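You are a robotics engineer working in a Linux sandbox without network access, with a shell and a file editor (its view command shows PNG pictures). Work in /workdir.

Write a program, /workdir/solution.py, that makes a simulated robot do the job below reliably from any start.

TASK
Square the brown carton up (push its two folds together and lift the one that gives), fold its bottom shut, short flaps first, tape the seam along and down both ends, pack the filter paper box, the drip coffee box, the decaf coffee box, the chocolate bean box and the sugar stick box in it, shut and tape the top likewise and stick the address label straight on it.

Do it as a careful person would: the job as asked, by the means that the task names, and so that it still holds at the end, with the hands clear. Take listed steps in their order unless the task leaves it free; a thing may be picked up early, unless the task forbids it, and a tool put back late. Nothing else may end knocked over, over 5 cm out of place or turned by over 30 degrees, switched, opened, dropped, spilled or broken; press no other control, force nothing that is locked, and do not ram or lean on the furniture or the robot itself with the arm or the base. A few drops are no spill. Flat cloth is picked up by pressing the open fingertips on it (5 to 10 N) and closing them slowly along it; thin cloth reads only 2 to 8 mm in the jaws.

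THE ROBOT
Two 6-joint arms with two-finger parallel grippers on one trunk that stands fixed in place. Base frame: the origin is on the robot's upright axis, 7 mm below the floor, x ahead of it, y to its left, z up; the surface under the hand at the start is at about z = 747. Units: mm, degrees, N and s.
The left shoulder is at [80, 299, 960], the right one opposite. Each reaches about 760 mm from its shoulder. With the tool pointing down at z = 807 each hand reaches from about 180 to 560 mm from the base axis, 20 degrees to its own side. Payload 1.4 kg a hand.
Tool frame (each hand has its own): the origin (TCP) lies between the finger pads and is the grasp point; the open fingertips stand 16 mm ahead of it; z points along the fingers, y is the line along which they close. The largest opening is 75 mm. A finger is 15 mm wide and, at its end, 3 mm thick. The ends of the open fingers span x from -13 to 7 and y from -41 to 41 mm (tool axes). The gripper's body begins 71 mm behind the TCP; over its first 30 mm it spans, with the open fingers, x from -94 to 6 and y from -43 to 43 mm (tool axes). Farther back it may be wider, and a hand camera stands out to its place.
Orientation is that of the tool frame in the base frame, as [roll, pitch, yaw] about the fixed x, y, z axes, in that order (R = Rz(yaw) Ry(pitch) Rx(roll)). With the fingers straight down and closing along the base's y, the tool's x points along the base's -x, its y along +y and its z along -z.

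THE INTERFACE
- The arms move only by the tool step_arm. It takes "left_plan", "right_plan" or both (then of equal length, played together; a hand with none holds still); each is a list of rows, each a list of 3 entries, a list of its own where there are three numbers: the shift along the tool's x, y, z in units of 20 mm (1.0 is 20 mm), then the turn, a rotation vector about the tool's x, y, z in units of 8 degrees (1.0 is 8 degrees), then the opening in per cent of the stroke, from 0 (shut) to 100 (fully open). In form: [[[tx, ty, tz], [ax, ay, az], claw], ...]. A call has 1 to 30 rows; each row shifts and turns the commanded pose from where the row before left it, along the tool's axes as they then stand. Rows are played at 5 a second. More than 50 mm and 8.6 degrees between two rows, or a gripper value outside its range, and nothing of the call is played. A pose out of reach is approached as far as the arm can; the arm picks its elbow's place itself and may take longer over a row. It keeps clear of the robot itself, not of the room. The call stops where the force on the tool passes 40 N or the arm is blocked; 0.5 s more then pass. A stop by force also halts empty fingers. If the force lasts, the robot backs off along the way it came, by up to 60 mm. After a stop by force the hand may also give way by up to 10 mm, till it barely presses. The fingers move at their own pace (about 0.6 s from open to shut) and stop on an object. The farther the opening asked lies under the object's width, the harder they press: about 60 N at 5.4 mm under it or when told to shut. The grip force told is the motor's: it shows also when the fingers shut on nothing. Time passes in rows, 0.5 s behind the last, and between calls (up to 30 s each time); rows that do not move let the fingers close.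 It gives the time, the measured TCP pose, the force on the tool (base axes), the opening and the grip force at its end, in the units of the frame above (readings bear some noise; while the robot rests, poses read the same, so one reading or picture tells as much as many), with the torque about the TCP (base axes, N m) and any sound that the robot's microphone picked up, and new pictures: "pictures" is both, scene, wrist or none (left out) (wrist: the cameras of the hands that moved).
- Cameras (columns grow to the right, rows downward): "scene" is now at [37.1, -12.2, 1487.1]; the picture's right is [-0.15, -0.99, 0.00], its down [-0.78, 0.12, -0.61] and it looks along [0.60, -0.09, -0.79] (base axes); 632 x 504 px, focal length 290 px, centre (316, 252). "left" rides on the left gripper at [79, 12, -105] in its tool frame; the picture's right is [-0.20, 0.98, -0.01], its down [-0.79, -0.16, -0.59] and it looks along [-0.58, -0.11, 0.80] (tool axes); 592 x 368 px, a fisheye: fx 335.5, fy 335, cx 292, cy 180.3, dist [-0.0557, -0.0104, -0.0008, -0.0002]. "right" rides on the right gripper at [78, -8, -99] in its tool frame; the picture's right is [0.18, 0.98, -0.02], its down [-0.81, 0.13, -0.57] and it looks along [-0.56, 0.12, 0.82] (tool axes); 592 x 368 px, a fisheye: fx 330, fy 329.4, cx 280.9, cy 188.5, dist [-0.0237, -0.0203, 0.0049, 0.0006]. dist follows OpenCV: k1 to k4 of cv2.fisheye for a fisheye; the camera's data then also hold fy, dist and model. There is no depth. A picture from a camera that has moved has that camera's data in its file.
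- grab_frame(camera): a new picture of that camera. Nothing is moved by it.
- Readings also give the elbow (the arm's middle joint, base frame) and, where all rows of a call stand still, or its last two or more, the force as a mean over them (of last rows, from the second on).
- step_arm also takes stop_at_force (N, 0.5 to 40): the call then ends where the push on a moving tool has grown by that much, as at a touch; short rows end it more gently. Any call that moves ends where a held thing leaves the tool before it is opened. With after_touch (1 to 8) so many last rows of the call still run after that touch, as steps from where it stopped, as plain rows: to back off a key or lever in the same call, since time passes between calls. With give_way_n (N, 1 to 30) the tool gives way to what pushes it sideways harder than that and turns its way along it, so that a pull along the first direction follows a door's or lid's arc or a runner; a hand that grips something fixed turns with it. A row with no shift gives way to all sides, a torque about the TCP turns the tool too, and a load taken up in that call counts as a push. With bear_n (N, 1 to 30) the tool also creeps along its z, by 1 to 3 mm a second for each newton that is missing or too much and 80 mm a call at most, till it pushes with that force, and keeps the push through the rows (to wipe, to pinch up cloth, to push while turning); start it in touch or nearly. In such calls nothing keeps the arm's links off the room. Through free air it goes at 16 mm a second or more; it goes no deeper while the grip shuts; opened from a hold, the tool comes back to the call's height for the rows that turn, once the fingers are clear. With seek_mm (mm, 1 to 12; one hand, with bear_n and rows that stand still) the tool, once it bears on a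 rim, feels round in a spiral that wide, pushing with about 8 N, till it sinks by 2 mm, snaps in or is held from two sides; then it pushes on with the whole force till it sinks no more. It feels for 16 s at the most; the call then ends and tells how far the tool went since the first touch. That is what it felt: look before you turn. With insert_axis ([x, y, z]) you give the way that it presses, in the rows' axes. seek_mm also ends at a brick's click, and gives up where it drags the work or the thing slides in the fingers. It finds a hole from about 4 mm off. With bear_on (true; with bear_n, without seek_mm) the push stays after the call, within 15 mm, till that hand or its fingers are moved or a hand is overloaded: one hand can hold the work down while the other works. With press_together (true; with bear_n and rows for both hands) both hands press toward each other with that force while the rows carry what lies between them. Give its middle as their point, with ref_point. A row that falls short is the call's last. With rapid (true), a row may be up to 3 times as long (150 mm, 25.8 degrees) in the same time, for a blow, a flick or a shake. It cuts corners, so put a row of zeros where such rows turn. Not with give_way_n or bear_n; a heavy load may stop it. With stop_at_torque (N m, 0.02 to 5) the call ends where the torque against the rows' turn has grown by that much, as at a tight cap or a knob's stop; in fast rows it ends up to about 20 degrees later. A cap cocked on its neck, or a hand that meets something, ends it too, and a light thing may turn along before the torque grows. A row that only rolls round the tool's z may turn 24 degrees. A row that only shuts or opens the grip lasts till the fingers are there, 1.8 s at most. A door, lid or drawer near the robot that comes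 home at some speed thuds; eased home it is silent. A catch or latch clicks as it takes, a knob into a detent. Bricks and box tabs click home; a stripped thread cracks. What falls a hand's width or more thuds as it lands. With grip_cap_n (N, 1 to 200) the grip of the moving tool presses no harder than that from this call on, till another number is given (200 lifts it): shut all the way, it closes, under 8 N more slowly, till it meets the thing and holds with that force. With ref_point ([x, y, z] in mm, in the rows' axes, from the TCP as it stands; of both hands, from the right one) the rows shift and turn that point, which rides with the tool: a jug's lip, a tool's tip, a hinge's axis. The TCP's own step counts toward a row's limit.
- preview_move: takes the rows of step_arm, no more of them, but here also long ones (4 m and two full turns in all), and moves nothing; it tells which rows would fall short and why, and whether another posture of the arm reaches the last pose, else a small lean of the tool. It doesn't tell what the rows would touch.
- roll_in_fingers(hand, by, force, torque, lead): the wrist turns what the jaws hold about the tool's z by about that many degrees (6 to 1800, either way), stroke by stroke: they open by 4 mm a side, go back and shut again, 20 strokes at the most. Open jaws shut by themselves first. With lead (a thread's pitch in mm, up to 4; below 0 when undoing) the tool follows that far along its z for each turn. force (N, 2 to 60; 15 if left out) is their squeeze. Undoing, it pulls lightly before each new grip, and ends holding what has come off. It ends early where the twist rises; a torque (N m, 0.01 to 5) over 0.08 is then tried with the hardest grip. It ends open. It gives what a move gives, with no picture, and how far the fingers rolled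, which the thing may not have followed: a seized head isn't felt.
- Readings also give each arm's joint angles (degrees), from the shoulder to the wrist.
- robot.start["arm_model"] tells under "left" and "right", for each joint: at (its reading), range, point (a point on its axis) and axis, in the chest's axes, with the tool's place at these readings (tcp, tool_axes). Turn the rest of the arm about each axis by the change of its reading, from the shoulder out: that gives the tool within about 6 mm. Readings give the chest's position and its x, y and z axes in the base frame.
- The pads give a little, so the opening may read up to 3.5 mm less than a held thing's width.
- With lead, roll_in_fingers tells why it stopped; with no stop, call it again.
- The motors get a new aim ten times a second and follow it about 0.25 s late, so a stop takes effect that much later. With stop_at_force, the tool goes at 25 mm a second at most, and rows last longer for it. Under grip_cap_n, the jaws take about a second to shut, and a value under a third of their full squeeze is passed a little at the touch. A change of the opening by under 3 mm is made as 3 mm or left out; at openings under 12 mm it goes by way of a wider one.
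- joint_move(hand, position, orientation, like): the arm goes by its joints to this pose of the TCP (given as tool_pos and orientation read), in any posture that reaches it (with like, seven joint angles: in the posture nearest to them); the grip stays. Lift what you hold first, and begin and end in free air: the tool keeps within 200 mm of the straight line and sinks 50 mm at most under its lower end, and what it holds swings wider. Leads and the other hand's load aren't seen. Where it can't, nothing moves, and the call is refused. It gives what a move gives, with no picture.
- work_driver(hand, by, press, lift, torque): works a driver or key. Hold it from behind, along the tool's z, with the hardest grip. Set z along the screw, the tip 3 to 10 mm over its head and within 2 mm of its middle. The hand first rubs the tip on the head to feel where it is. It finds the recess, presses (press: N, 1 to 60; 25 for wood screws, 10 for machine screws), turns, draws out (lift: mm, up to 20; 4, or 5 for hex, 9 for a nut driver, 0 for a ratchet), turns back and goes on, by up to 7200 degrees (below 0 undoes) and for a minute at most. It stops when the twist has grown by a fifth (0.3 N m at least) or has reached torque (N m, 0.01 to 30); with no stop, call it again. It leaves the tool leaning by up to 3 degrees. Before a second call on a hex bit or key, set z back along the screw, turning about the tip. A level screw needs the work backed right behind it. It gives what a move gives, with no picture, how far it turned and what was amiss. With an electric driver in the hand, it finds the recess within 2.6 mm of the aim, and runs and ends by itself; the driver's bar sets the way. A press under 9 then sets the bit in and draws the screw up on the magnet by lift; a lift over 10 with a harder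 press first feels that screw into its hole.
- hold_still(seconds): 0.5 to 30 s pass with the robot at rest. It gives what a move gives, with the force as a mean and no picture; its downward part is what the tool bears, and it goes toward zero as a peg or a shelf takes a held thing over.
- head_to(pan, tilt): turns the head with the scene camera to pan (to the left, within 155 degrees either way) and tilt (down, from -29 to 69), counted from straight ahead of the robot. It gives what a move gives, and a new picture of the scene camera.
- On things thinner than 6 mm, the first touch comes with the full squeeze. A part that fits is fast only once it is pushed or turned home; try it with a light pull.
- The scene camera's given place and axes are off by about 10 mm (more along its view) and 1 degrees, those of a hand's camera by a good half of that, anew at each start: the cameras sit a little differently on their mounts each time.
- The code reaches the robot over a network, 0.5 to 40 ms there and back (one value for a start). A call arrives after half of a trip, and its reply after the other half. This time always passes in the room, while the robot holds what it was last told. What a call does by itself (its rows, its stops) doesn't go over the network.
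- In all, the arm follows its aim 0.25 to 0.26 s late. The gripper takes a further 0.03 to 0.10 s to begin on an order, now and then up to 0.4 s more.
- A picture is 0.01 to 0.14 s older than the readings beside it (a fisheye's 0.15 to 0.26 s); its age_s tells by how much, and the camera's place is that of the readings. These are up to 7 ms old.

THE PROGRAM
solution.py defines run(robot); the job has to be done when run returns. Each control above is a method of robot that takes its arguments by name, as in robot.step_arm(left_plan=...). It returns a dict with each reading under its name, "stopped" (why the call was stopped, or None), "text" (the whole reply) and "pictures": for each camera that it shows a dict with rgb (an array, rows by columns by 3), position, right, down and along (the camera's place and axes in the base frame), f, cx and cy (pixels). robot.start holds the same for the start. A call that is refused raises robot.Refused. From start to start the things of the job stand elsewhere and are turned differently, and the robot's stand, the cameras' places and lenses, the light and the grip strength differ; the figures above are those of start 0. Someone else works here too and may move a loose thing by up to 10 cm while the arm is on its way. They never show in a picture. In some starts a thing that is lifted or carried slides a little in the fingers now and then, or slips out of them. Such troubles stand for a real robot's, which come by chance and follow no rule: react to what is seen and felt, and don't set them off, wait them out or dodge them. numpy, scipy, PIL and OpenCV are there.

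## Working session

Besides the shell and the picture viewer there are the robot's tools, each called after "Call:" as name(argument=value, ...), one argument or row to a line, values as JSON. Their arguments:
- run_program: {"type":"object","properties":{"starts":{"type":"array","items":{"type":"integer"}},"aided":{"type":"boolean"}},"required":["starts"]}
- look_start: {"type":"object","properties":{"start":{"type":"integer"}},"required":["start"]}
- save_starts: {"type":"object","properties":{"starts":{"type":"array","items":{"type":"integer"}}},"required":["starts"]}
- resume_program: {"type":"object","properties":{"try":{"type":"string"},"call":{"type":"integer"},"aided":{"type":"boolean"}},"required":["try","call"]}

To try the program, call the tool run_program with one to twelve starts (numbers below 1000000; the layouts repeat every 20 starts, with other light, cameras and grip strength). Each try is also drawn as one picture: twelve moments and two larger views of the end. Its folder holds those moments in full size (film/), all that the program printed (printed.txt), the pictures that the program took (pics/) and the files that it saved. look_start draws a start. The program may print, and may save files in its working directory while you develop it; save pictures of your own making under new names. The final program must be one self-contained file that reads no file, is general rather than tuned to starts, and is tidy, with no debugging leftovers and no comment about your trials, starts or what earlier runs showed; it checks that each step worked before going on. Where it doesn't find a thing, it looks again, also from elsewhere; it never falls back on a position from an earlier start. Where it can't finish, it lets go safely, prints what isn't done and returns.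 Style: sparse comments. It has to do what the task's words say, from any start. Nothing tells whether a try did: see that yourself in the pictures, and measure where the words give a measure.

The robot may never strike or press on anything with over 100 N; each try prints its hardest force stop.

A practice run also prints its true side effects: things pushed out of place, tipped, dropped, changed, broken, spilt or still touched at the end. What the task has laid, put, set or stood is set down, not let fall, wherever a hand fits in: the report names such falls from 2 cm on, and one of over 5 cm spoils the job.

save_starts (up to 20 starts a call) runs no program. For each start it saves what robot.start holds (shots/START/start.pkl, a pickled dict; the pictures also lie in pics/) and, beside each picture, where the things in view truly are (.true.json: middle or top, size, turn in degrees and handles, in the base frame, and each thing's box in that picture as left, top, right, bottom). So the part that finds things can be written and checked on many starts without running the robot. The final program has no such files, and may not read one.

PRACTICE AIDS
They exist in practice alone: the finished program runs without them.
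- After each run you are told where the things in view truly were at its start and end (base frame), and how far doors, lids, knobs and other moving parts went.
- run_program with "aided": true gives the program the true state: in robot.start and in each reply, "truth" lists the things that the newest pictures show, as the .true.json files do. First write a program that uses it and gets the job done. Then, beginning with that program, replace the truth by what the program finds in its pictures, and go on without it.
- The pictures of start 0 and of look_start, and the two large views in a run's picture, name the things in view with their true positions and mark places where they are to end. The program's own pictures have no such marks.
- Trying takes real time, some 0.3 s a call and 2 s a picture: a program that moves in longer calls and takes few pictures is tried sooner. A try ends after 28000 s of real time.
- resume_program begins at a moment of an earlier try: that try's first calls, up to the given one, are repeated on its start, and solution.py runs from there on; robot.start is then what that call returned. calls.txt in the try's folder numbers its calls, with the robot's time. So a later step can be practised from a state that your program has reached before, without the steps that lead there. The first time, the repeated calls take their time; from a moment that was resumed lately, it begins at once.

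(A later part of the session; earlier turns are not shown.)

```bash
cd /workdir && cat src/ORDER && wc -l src/* && cat lg
```

```text
kin cam rig calib plan things see move fold tape boxes label main
     1 src/ORDER
   292 src/boxes.py
   192 src/calib.py
    51 src/cam.py
   257 src/fold.py
   147 src/kin.py
   175 src/label.py
   110 src/main.py
    95 src/move.py
   220 src/plan.py
   226 src/rig.py
   414 src/see.py
   208 src/tape.py
   103 src/things.py
  2491 total
#!/bin/bash
# lg run start [fromstep] [tostep] ; T=1 shows tape lines
f=/workdir/runs/$1_start$2/log.txt; [ $1 = d ] && f=/tmp/dry_start$2/log.txt
awk -v a=${3:-1} -v b=${4:-99} '/^STEP/{s=$2} s>=a&&s<=b' $f | { [ -n "$T" ] && cat || grep -v '^>'; } | grep -vE '^(flap |  fist|calib|\{.left)' | sed -E 's/ +/ /g; s/\[ /[/g; s/ \]/]/g; s/\. / /g; s/\.\]/]/g; s/-0([] ])/0\1/g; s/ (coffee|paper|bean|stick) box//g; s/; the commanded pose is now the measured one//; s/<genexpr>:[0-9]+ //; s/ tilt (0|90) *$//' | cut -c1-${W:-150}
```

```bash
cd /workdir && cat src/main.py && cat src/boxes.py
```

```text
def working_zone(cell):
    return [Block(spot(cell, 475, 90), (650, 480, 200))]


def make_room(cell):
    find_things(cell)
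    goal = squaring_spot(cell)
    for _ in range(4):
        swept = [flat_block(blend(cell.flat, goal, s)) for s in (0.25, 0.5, 0.75, 1)]
        swept = [Block(b.T, b.size + (45, 45, 200)) for b in swept] + [Block(goal @ pose((0, 140, 0)), (160, 120, 200))]
        if np.all(np.less(gap(cell.flat, goal), (16, 4))):
            break
        clear_boxes(cell, working_zone(cell) + swept, swept)
        drag_flat(cell, goal)
        cell.rest()
        see_flat(cell)
    clear_boxes(cell, working_zone(cell) + swept)


def square_carton(cell):
    if cell.carton is None or find_flat_in(cell, cell.look()) is not None:
        cell.carton = None
        make_room(cell)
        square_up(cell)
        cell.rest()
    if abs(see_carton(cell).shear) > 30:
        raise Trouble("the carton does not stay open")


def turn_bottom_up(cell):
    roll_carton(cell, 1)


def turn_top_up(cell):
    roll_carton(cell, 3)
    clear_boxes(cell, working_zone(cell))


def pack_boxes(cell):
    for name in BOXES:
        if name not in cell.packed:
            to_bench(cell, BENCH, lambda: cell.packed and packing_plan(cell, cell.carton, name)[0] > 6)
            pack_box(cell, name)


def tape_seam(cell):
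    if cell.carton.flaps[cell.carton.turns // 2, 1] == 90 and seam_is_taped(cell):
        return
    to_bench(cell, SEALING if cell.packed else BENCH, lambda: steadying_hold(cell, Roller(cell, GUN_GRIPS["left"]), 42))
    pick_gun(cell)
    pass_gun(cell, "right", "left")
    run_tape(cell)
    free_hands(cell)
    if not seam_is_taped(cell):
        raise Trouble("the tape does not cover the seam")


def free_hands(cell):
    """Puts back whatever the hands hold, and parks them."""
    for hand, name in cell.holding.items():
        if name != "label" and cell.opening(hand) < 8:
            cell.hold(hand)
            if cell.arms[hand].width < 8:
                cell.go(hand, cell.aim(hand), 20, dwell=3)
    if cell.holding["left"] == "gun":
        cell.rest("right")
        pass_gun(cell, "left", "right")
    if cell.holding["right"] == "gun":
        cell.rest("left")
        return_gun(cell)
    for hand, name in cell.holding.items():
        if name in BOXES:
            put_back(cell, hand)
    cell.rest()


STEPS = [("look the table over", get_ready), ("make room", make_room), ("square the carton", square_carton),
         ("turn its bottom up", turn_bottom_up), ("fold the bottom", fold_bottom), ("tape the bottom", tape_seam),
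         ("turn it top up", turn_top_up), ("pack the boxes", pack_boxes), ("fold the top", fold_top),
         ("tape the top", tape_seam), ("stick the label on", stick_label)]


def persist(cell, step, tries=7):
    done = False
    for attempt in range(tries + 1):
        try:
            if attempt:
                free_hands(cell)
            if not done and attempt < tries:
                step(cell)
                done = True
                free_hands(cell)
            return done
        except Trouble as trouble:
            print("Trouble: %s." % trouble)
            note('TROUBLE', trouble, where())
    return False


def run(robot):
    cell = Cell(robot)
    for i, (_, step) in enumerate(STEPS):
        if not persist(cell, step):
            if cell.holding["right"] == "label":
                persist(cell, lambda _: put_back(cell, "right"), 2)
            print("Not done: %s." % ", ".join(name for name, _ in STEPS[i:]))
            return
    print("The carton is packed, taped and labelled.")


# Across, along and above the table, in the carton: one at its left end, two side by side at its right, two on top.
SLOTS = dict(zip(BOXES, ((0, 53, 7), (-15, -55, 7), (17, -55, 7), (0, 45, 35), (14, -50, 47))))
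SQUEEZE = dict(zip(BOXES, (11, 20, 20, 20, 20)))
WEIGHTS = dict(zip(BOXES, (0.5, 2, 2, 1.5, 1.2)))


def box_grip(size, along, pitch, flip=0):
    return pose((0, 0, 0), rz(180 * (flip > 0))) @ pose((along, 0, max(21 - size[2] / 2, size[2] / 2 - 13)), ry(-pitch) @ DOWN)


def packed_block(carton, name):
    x, y, z = SLOTS[name]
    return Block(carton.place @ pose((-48 if name == "drip coffee box" else x, y, z + BOXES[name][2] / 2), rz(90)), BOXES[name])


def way_in(carton, name, roll, side_mid, shift, lean_mid, lean_top):
    """Poses of a box from above the carton down to its slot."""
    (x, y, z), size = SLOTS[name], BOXES[name]
    z += size[2] / 2 + size[1] / 2 * abs(math.sin(math.radians(roll)))
    top = HIGH + FLAP + 28 + size[2] / 2
    marks, keys = (z + 15, (z + top) / 2, top), np.transpose([(x, y, roll), (side_mid, y + shift, lean_mid), (0, y + shift, lean_top)])
    steps = [[np.interp(h, marks, key) for key in keys] + [h] for h in np.r_[np.linspace(top, z + 15, 7), z]]
    return [carton.place @ pose((x, y, h), ry(-lean) @ rz(-90)) for x, y, lean, h in steps]


def packing_plan(cell, carton, name, reach=lambda along, pitch: np.inf):
    size, balls = BOXES[name], hand_balls(BOXES[name][1] + 4)
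    packed = [packed_block(carton, n) for n in list(BOXES)[:list(BOXES).index(name)]]
    solids, shaft = Solids(carton.shaft() + packed + cell.blocks["table"]), Solids(carton.shaft())
    corners = Block(np.eye(4), size).balls(200)

    def score(v):
        value, grip = reach(*v[:2]), box_grip(size, *v[:2])
        for B, slack, mouth in zip(way_in(carton, name, *v[2:])[::-1], (6, 6, 4, 2, 0, 0, 0, 0), (9, 9, 6, 3, 0, -3, -3, 0)):
            if value > -40:
                value = min(value, ease("left", B @ grip, balls, solids) + slack, shaft.room(moved(B, corners)) + mouth)
        return value - abs(v[2]) / 8 - abs(v[0]) * WEIGHTS[name] / 30

    x, end = SLOTS[name][0], size[0] / 2 - 11
    seeds = [(along, pitch, 0, x / 2, -SLOTS[name][1] / 7, 0, 10) for along, pitch in ((10, 42), (-25, 15), (end, -6))]
    value, v = search(score, (-end, -25, -16, -30, -15, -15, -15), (end, 48, 16, 30, 15, 15, 30), 14, 100, seeds)
    return value, v[:2], way_in(carton, name, *v[2:])


def canted(B, roll):
    """A box tipped on one long edge, as it is held when the hand leans to the side."""
    return B @ pose((0, 0, 30 * abs(math.sin(math.radians(roll)))), rx(roll))


def grasp_ease(cell, hand, name, more=()):
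    """A measure of how well the hand gets at this box when it lies at B."""
    size, solids = cell.blocks[name][0].size, Solids(cell.solids(name, "table").blocks + list(more))
    balls = hand_balls(size[1] + 18)

    def measure(B, along, pitch, flip, roll=0):
        T = canted(B, roll) @ box_grip(size, along, pitch, flip)
        value = ease(hand, T, balls, solids)
        return (value if value < -100 else min(value, ease(hand, raised(T, 50), balls, solids))) - abs(roll) / 4

    return measure


GRASPS = (-26, -25, -1, -12), (26, 48, 1, 12)


def best_grasp(measure, B):
    return search(lambda v: measure(B, *v), *GRASPS, 12, 80)


def take_box(cell, hand, name, along, pitch, flip, roll=0):
    B, size = cell.blocks[name][0].T, cell.blocks[name][0].size
    grip = box_grip(size, along, pitch, flip)
    cell.travel(hand, raised(canted(B, roll) @ grip, 50), size[1] + 20)
    cell.settle(hand)
    T = cell.taken_at = canted(confirm_box(cell, hand, name), roll) @ grip
    cell.move({hand: [raised(T, 40), raised(T, 2)]}, speed=50)
    cell.dry_width = size[1]
    cell.grip(hand, 0, grip_cap_n=SQUEEZE[name])
    if abs(cell.opening(hand) - size[1]) > 5:
        let_go(cell, hand, size[1] + 20)
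        raise Trouble("the %s hand missed the %s" % (hand, name))
    del cell.blocks[name]
    cell.hold(hand, name, Block(inv(grip), size).balls(), WEIGHTS[name], inv(grip)[:3, 3])
    cell.go(hand, raised(T, 50), speed=60)
    bstate(cell, name, cell.at(hand) @ inv(grip), hand)


def let_go(cell, hand, width):
    cell.hold(hand)
    cell.grip(hand, width)
    cell.go(hand, raised(cell.aim(hand), 50), speed=80, grip_cap_n=200)


def put_back(cell, hand):
    cell.travel(hand, raised(cell.taken_at, 50), speed=150)
    cell.go(hand, cell.taken_at, speed=40, dwell=1)
    let_go(cell, hand, cell.opening(hand) + 18)


def shift_box(cell, name, zone):
    """Sets a box down clear of the zone, where the left hand can take it as packing needs."""
    B, size, plans = cell.blocks[name][0].T, cell.blocks[name][0].size, []
    carton = Carton(spot(cell, *BENCH), 3)
    grasp, later = packing_plan(cell, carton, name)[1], grasp_ease(cell, "left", name, [carton.block])
    others, zone = cell.solids(name, "table"), Solids(zone)

    def place(v):
        return raised(spot(cell, *v[-3:]), size[2] / 2)

    def fit(v):
        outline = Block(place(v), size).balls(25)
        return min(others.room(outline) - 15, zone.room(outline) + 8, (cell.inland(outline).min() - 5) / 3, later(place(v), *grasp, 0))

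    spots = [(x, y, yaw) for x in range(240, 640, 50) for y in range(280, 640, 50) for yaw in range(-100, 101, 25)]
    spots = sorted(spots, key=fit)[-40:]
    for hand in HANDS:
        measure = grasp_ease(cell, hand, name)

        def score(v):
            value = measure(B, *v[:4])
            return value if value < -100 else min(value + 6, measure(place(v), *v[:2], *v[4:6]), fit(v))

        value, first = best_grasp(measure, B)
        if value > -3:
            seeds = [np.r_[first, flip, 0, s] for s in spots for flip in (-1, 1)]
            plans.append(search(score, GRASPS[0] + (-1, -8, 200, 150, -130), GRASPS[1] + (1, 8, 660, 640, 130), 14, 0, seeds) + (hand,))
    value, v, hand = max(plans, key=lambda plan: plan[0], default=(-1, None, None))
    if value < 3:
        return False
    note('shift', name, hand, round(value), v.round())
    take_box(cell, hand, name, *v[:4])
    T = canted(place(v), v[5]) @ box_grip(size, *v[:2], v[4])
    cell.travel(hand, raised(T, 50), speed=150)
    cell.go(hand, T, speed=40, dwell=1)
    let_go(cell, hand, size[1] + 18)
    cell.blocks[name] = [Block(place(v), size)]
    bstate(cell, name, place(v))
    return True


def pushed(block, point, normal, length):
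    """Where a box slides to when a smooth finger pushes square onto its side at this point."""
    B, spread = block.T, np.sum(block.size[:2] ** 2) / 4.5
    finger, step = apply(B, point), -length / 8 * B[:3, :3] @ normal
    for i in range(8):
        n = B[:3, :3] @ normal
        lever = np.cross(finger + i * step - B[:3, 3], n)[2]
        turn = step @ n / (spread + lever ** 2)
        B = pose(B[:3, 3] + turn * spread * n, rz(math.degrees(turn * lever)) @ B[:3, :3])
        yield B


def fetch_box(cell, name):
    """Hooks a box that is out of reach, or hemmed in, and draws it to a better place."""
    block, fist = cell.blocks[name][0], hand_balls(0)
    outline, own = Block(np.eye(4), block.size).balls(25), Solids([block])
    solids, others = cell.solids(name), cell.solids(name, "table")
    tight, bearing = min(10, others.room(moved(block.T, outline)) - 2), math.degrees(math.atan2(*(block.T[:3, 3] - foot("left"))[1::-1]))

    def worth(B):
        way = B[:2, 3] - foot("left")[:2]
        far, reach = np.linalg.norm(way), min(545 + 140 * abs(unit(way) @ B[:2, 0]), 665)
        return -max(far - reach, 260 - far, 0) - max(far - 640, 0) + 2 * min(others.room(moved(B, outline)) - 25, 0)

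    def stroke(v):
        face, R = rz(90 * int(v[0])), rz(bearing) @ slant(*v[2:])
        point = face @ (np.abs(face.T @ block.size) * (0.5, 0.6 * (v[0] % 1 - 0.5), 0.5))
        touch = tip(apply(block.T, point) - 12 * R[:, 2] / R[2, 2], R)
        return [pose(s * block.T[:3, :3] @ face[:, 0]) @ touch for s in (24, 4 - v[1])], list(pushed(block, point, face[:, 0], v[1]))

    def score(v):
        (first, last), places = stroke(v)
        clear = min([0, own.room(moved(first, fist)) - 4]
                    + [ease("left", raised(T, z), fist, solids) - 2 for T in (first, last) for z in (0, 30)])
        if clear < -90:
            return 10 * clear
        clear = min([clear, cell.inland(moved(places[-1], outline)).min() - 10] + [others.room(moved(B, outline)) - tight for B in places])
        return 10 * clear + worth(places[-1]) - v[1] / 10 - v[3] / 20 - max(gap(block.T, places[-1])[1] - 25, 0)

    seeds = list(itertools.product(np.arange(0.25, 4, 0.5), [30], (-20, 0, 20), (20, 45, 58), (-90, 90)))
    value, v = search(score, (0, 5, -50, 5, -125), (3.999, 60, 50, 66, 125), samples=200, seeds=seeds)
    (first, last), places = stroke(v)
    note('fetch', name, round(worth(block.T)), round(value), v.round(1), places[-1][:2, 3].round(), round(heading(places[-1])))
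    if value < worth(block.T) + 3:
        return False
    cell.travel("left", raised(first, 30), 0)
    cell.settle("left")
    confirm_box(cell, "left", name)
    back = blend(last, first, 12 / (20 + v[1]))
    cell.move({"left": [first, Goal(last, push=WEIGHTS[name] * unit(last[:3, 3] - first[:3, 3]) / 2), back, raised(back, 35)]}, speed=40)
    cell.blocks[name] = [Block(places[-1], block.size)]
    bstate(cell, name, places[-1])
    return True


def clear_boxes(cell, zone, urgent=None):
    """Moves the boxes out of the zone, and those that the standing carton would put out of reach."""
    standing = [Carton(spot(cell, *BENCH), 3).block]

    def in_the_way(name, zone):
        return Solids(zone).room(cell.blocks[name][0].balls(25)) < -8

    def awkward(name):
        return best_grasp(grasp_ease(cell, "left", name, standing), cell.blocks[name][0].T)[0] < 3

    for _ in range(16):
        see_boxes(cell)
        waiting = sorted((n for n in BOXES if in_the_way(n, zone) or awkward(n)), key=lambda n: cell.blocks[n][0].T[0, 3])
        stuck = [n for n in waiting if not urgent or in_the_way(n, urgent)]
        if not any(shift_box(cell, n, zone) for n in waiting) and not any(fetch_box(cell, n) for n in stuck):
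            break
    note('left', [(n[:5], in_the_way(n, zone)) for n in waiting])


def backstop(cell, y, beside):
    """The right fist against the carton's near wall, clear of the left hand at these poses, and the pose before it."""
    fist, solids, body = hand_balls(0), cell.solids("carton"), Solids([cell.carton.block])

    def poses(v):
        return [cell.carton.place @ tip((-WIDE / 2 - off, y, 60), slant(*v)) for off in (3, 28)]

    def score(v):
        apart = [cell.apart({"left": Goal(L), "right": Goal(poses(v)[0])}) for L in beside]
        return min(10 * body.room(moved(poses(v)[0], fist[8:])), *apart, *(ease("right", T, fist, solids) for T in poses(v)))

    value, v = search(score, (10, 40, -180), (70, 85, 180), 25, 60)
    note('stop', round(value), v)
    return poses(v)


def shove_box(cell, name):
    """Pushes a packed box against the near wall, to make room beside it, while the other hand keeps the carton from sliding."""
    carton, (x, y, z), size = cell.carton, SLOTS[name], BOXES[name]
    fist, solids = hand_balls(0), Solids(carton.shaft())
    first, last = x + size[1] / 2 + 16, size[1] + BOARD + 3 - WIDE / 2

    def way(v):
        marks = (first, z + size[2] + 14, 3), (first, z + 18, 3), (last, z + 14, -v[1]), (last + 12, z + size[2] + 14, -v[1] / 2)
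        return [carton.place @ tip((a, y + v[2], h), ry(-lean) @ rz(-90) @ ry(-v[0]) @ DOWN) for a, h, lean in marks]

    value, v = search(lambda v: min([12] + [ease("left", T, fist, solids) for T in way(v)]) - abs(v[2]) / 2 - abs(v[1] - 10) / 4,
                      (0, 0, -5), (50, 14, 15), 11.5, 60)
    note('shove', round(value), v)
    over, down, home, back = way(v)
    stop, before = backstop(cell, y, (over, home))
    cell.travel("right", before, 0)
    cell.go("right", stop, speed=40)
    cell.move({"left": [over, down]}, speed=40)
    show(cell, 'down'); bstate(cell, name, carton.place)
    across = carton.place[:3, 0]
    for force in (2.5, 4, 5.5):
        cell.move({"left": Goal(home, push=-force * across), "right": Goal(stop, push=(force - 1) * across)}, speed=40, dwell=2)
        show(cell, 'shoved'); bstate(cell, name, carton.place)
        if across @ (cell.at("left") - home - cell.at("right") + stop)[:3, 3] < 4:
            break
    cell.move({"left": [home, back], "right": stop}, speed=40)
    cell.go("right", before, speed=60)
    cell.rest("right")


def pack_box(cell, name):
    best = packing_plan(cell, cell.carton, name)[0]
    for _ in range(3):
        see_boxes(cell)
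        B, measure = cell.blocks[name][0].T, grasp_ease(cell, "left", name)
        value, grasp, way = packing_plan(cell, cell.carton, name, lambda *g: 2 + max(measure(B, *g, flip) for flip in (-1, 1)))
        note('pack', name, round(best), grasp, round(value))
        if value > min(best - 2.5, 7) or not (shift_box(cell, name, []) or fetch_box(cell, name)):
            break
    take_box(cell, "left", name, *grasp, max((-1, 1), key=lambda flip: measure(B, *grasp, flip)))
    way = [B @ box_grip(BOXES[name], *grasp) for B in way]
    cell.travel("left", way[0], speed=150)
    cell.settle("left")
    confirm_carton(cell)
    cell.move({"left": way[1:]}, speed=50, dwell=1)
    show(cell, 'in', 'left')
    if cell.at("left")[2, 3] > way[-1][2, 3] + 12:
        cell.move({"left": way[-2::-1]}, speed=70)
        raise Trouble("the %s does not go down into its place" % name)
    cell.hold("left")
    cell.packed.append(name)
    cell.grip("left", BOXES[name][1] + 8)
    if name == "drip coffee box":
        cell.move({"left": way[-2:-5:-1]}, speed=70)
        cell.grip("left", 0, grip_cap_n=200)
        bstate(cell, name, cell.carton.place)
        shove_box(cell, name)
        way = way[:-2]
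    cell.move({"left": way[-2::-1]}, speed=70, grip_cap_n=200)
    bstate(cell, name, cell.carton.place)
```

```bash
cd /workdir && ./lg 078 5 1 1 | head -40; echo ....; ./lg 078 5 6 7 | head -70
```

```text
STEP 1 make room call 55 t 72 09:32 cpu 9
shift drip left 28 [-6 6 0 11 -1 0 440 380 0]
 hover [-72 29] 94 0.54
TROUBLE the drip is not where it was make_room:2395 clear_boxes:2125 shift_box:2046
shift drip left 21 [23 -16 1 -11 -1 0 440 380 0]
 hover [-2 -3] 0 0.86
 drip [3 6 -6] 1
 drip [1 -8 0] 0
shift decaf left 16 [-14 11 0 10 -1 2 580 383 -25]
 hover [1 2] -1 1.0
 decaf [4 -6 -4] -1 tilt 1 
 decaf [12 -2 0] -1
shift sugar left 11 [-24 43 0 -11 -1 0 393 451 -6]
 hover [1 1] -2 0.98
 sugar [5 -3 -10] 0
 sugar [18 2 0] 0
left [('choco', np.True_), ('filte', np.True_)]
dragged t=214 l[394 145 763] e[-12 2 -3] F[0 -4 7] o40 r[436 -67 765] e[0 4 0] F[-1 -3 6] o40 C[407 106 739] y-81 t0 bw=178 
fetch chocolate -128 -8 [3.1 54.7 -20.6 43.7 -115.9] [637 65] 34
 hover [7 -3] 1 1.0
 choco [5 -8 0] 0
shift chocolate left 4 [-8 40 -1 -11 -1 -1 343 365 88]
 hover [1 1] -2 1.0
 choco [3 -4 -6] -1 tilt 1 
 choco [3 -3 0] 1
fetch filter -98 -7 [3 47.2 -23.5 40 -120.5] [681 239] 50
 hover [14 -4] -1 0.96
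TROUBLE the filter is not where it was make_room:2399 clear_boxes:2125 fetch_box:2103
fetch filter -97 -7 [3 46.7 -23.8 40.6 -118] [683 239] 48
 hover [12 -3] 0 0.96
 filte [8 -5 0] -1
fetch filter -2 -2 [3.1 5 -4.7 26.6 -120.2] [686 249] 46
left [('filte', np.True_)]
....
STEP 6 turn it top up call 415 t 829 09:49 cpu 128
carton@416 1 [463 136] 1 off [0 1] -1 shear 0 [90 90] err [-2 7] 1
moved t=852 l[449 262 878] e[-1 -1 6] F[-2 3 0] o0 r[440 6 869] e[-2 -1 -1] F[-1 -4 1] o0 C[458 128 894] y-93 t179 bbf=90 bw=88 fbf=91 rbf=100 
carton@431 2 [456 129] -2 off [-5 -6] 0 shear 0 [0 0] err [-2 4] 2 tilt 180
moved t=885 l[449 262 835] e[0 0 2] F[-1 5 1] o0 r[443 5 830] e[-1 -2 -2] F[-1 -4 1] o0 C[505 128 903] y-93 t173 bw=88 fbf=90 rbf=99 
carton@446 2 [493 124] -3 off [32 -10] -1 shear 0 [0 0] err [-2 4] 1 tilt 180
moved t=918 l[458 264 838] e[3 0 4] F[-1 3 2] o0 r[441 7 834] e[-3 0 2] F[-2 -7 3] o0 C[537 122 790] y-94 t90 bw=88 lbf=95 rbf=98 
carton@461 3 [462 133] -5 off [0 -2] -3 shear 0 [5 6] err [1 8] 0
fetch filter -2 -2 [1 6.7 14.3 20.6 106.1] [677 230] 51
left [('filte', np.True_)]
STEP 7 pack the boxes call 464 t 942 09:51 cpu 150
carton@465 3 [462 133] -5 off [0 0] 0 shear 0 [5 6] err [1 8] 0
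pack filter 8 [-8.2 48] -82
shift filter left 7 [4 46 -1 -10 1 6 330 153 -116]
 hover [-14 6] 7 0.63
TROUBLE the filter is not where it was pack_boxes:2425 pack_box:2183 shift_box:2046 take_box:1990
carton@473 3 [462 133] -5 off [0 0] 0 shear 0 [5 6] err [1 8] 0
pack filter 8 [-11 48] -82
shift filter left 7 [4 46 -1 -10 1 6 330 155 -116]
 hover [-15 7] 8 0.66
TROUBLE the left hand missed the filter pack_boxes:2425 pack_box:2183 shift_box:2046 take_box:1996
carton@485 3 [462 133] -5 off [0 0] 0 shear 0 [5 6] err [1 8] 0
pack filter 8 [-9.6 48] -82
shift filter left 7 [4 46 -1 -10 1 6 330 155 -116]
 hover [-41 -1] 11 0.93
TROUBLE the left hand missed the filter pack_boxes:2425 pack_box:2183 shift_box:2046 take_box:1996
carton@497 3 [462 133] -5 off [0 0] 0 shear 0 [5 6] err [1 8] 0
moved t=1040 l[453 262 832] e[0 -2 0] F[1 6 0] o0 r[441 7 831] e[-3 0 0] F[-2 -6 1] o0 C[538 124 790] y-92 t90 bbf=90 bw=88 lbf=95 rbf=98 
carton@512 3 [462 133] -3 off [0 -3] -1 shear 0 [5 6] err [1 9] -1
pack filter 7 [0 48] -82
fetch filter 0 -1 [1.3 5 2 15.3 125] [692 244] 43
 hover [29 0] 3 0.94
TROUBLE the filter is not where it was pack_boxes:2425 pack_box:2185 take_box:1990 confirm_box:1283
GAVE UP
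```

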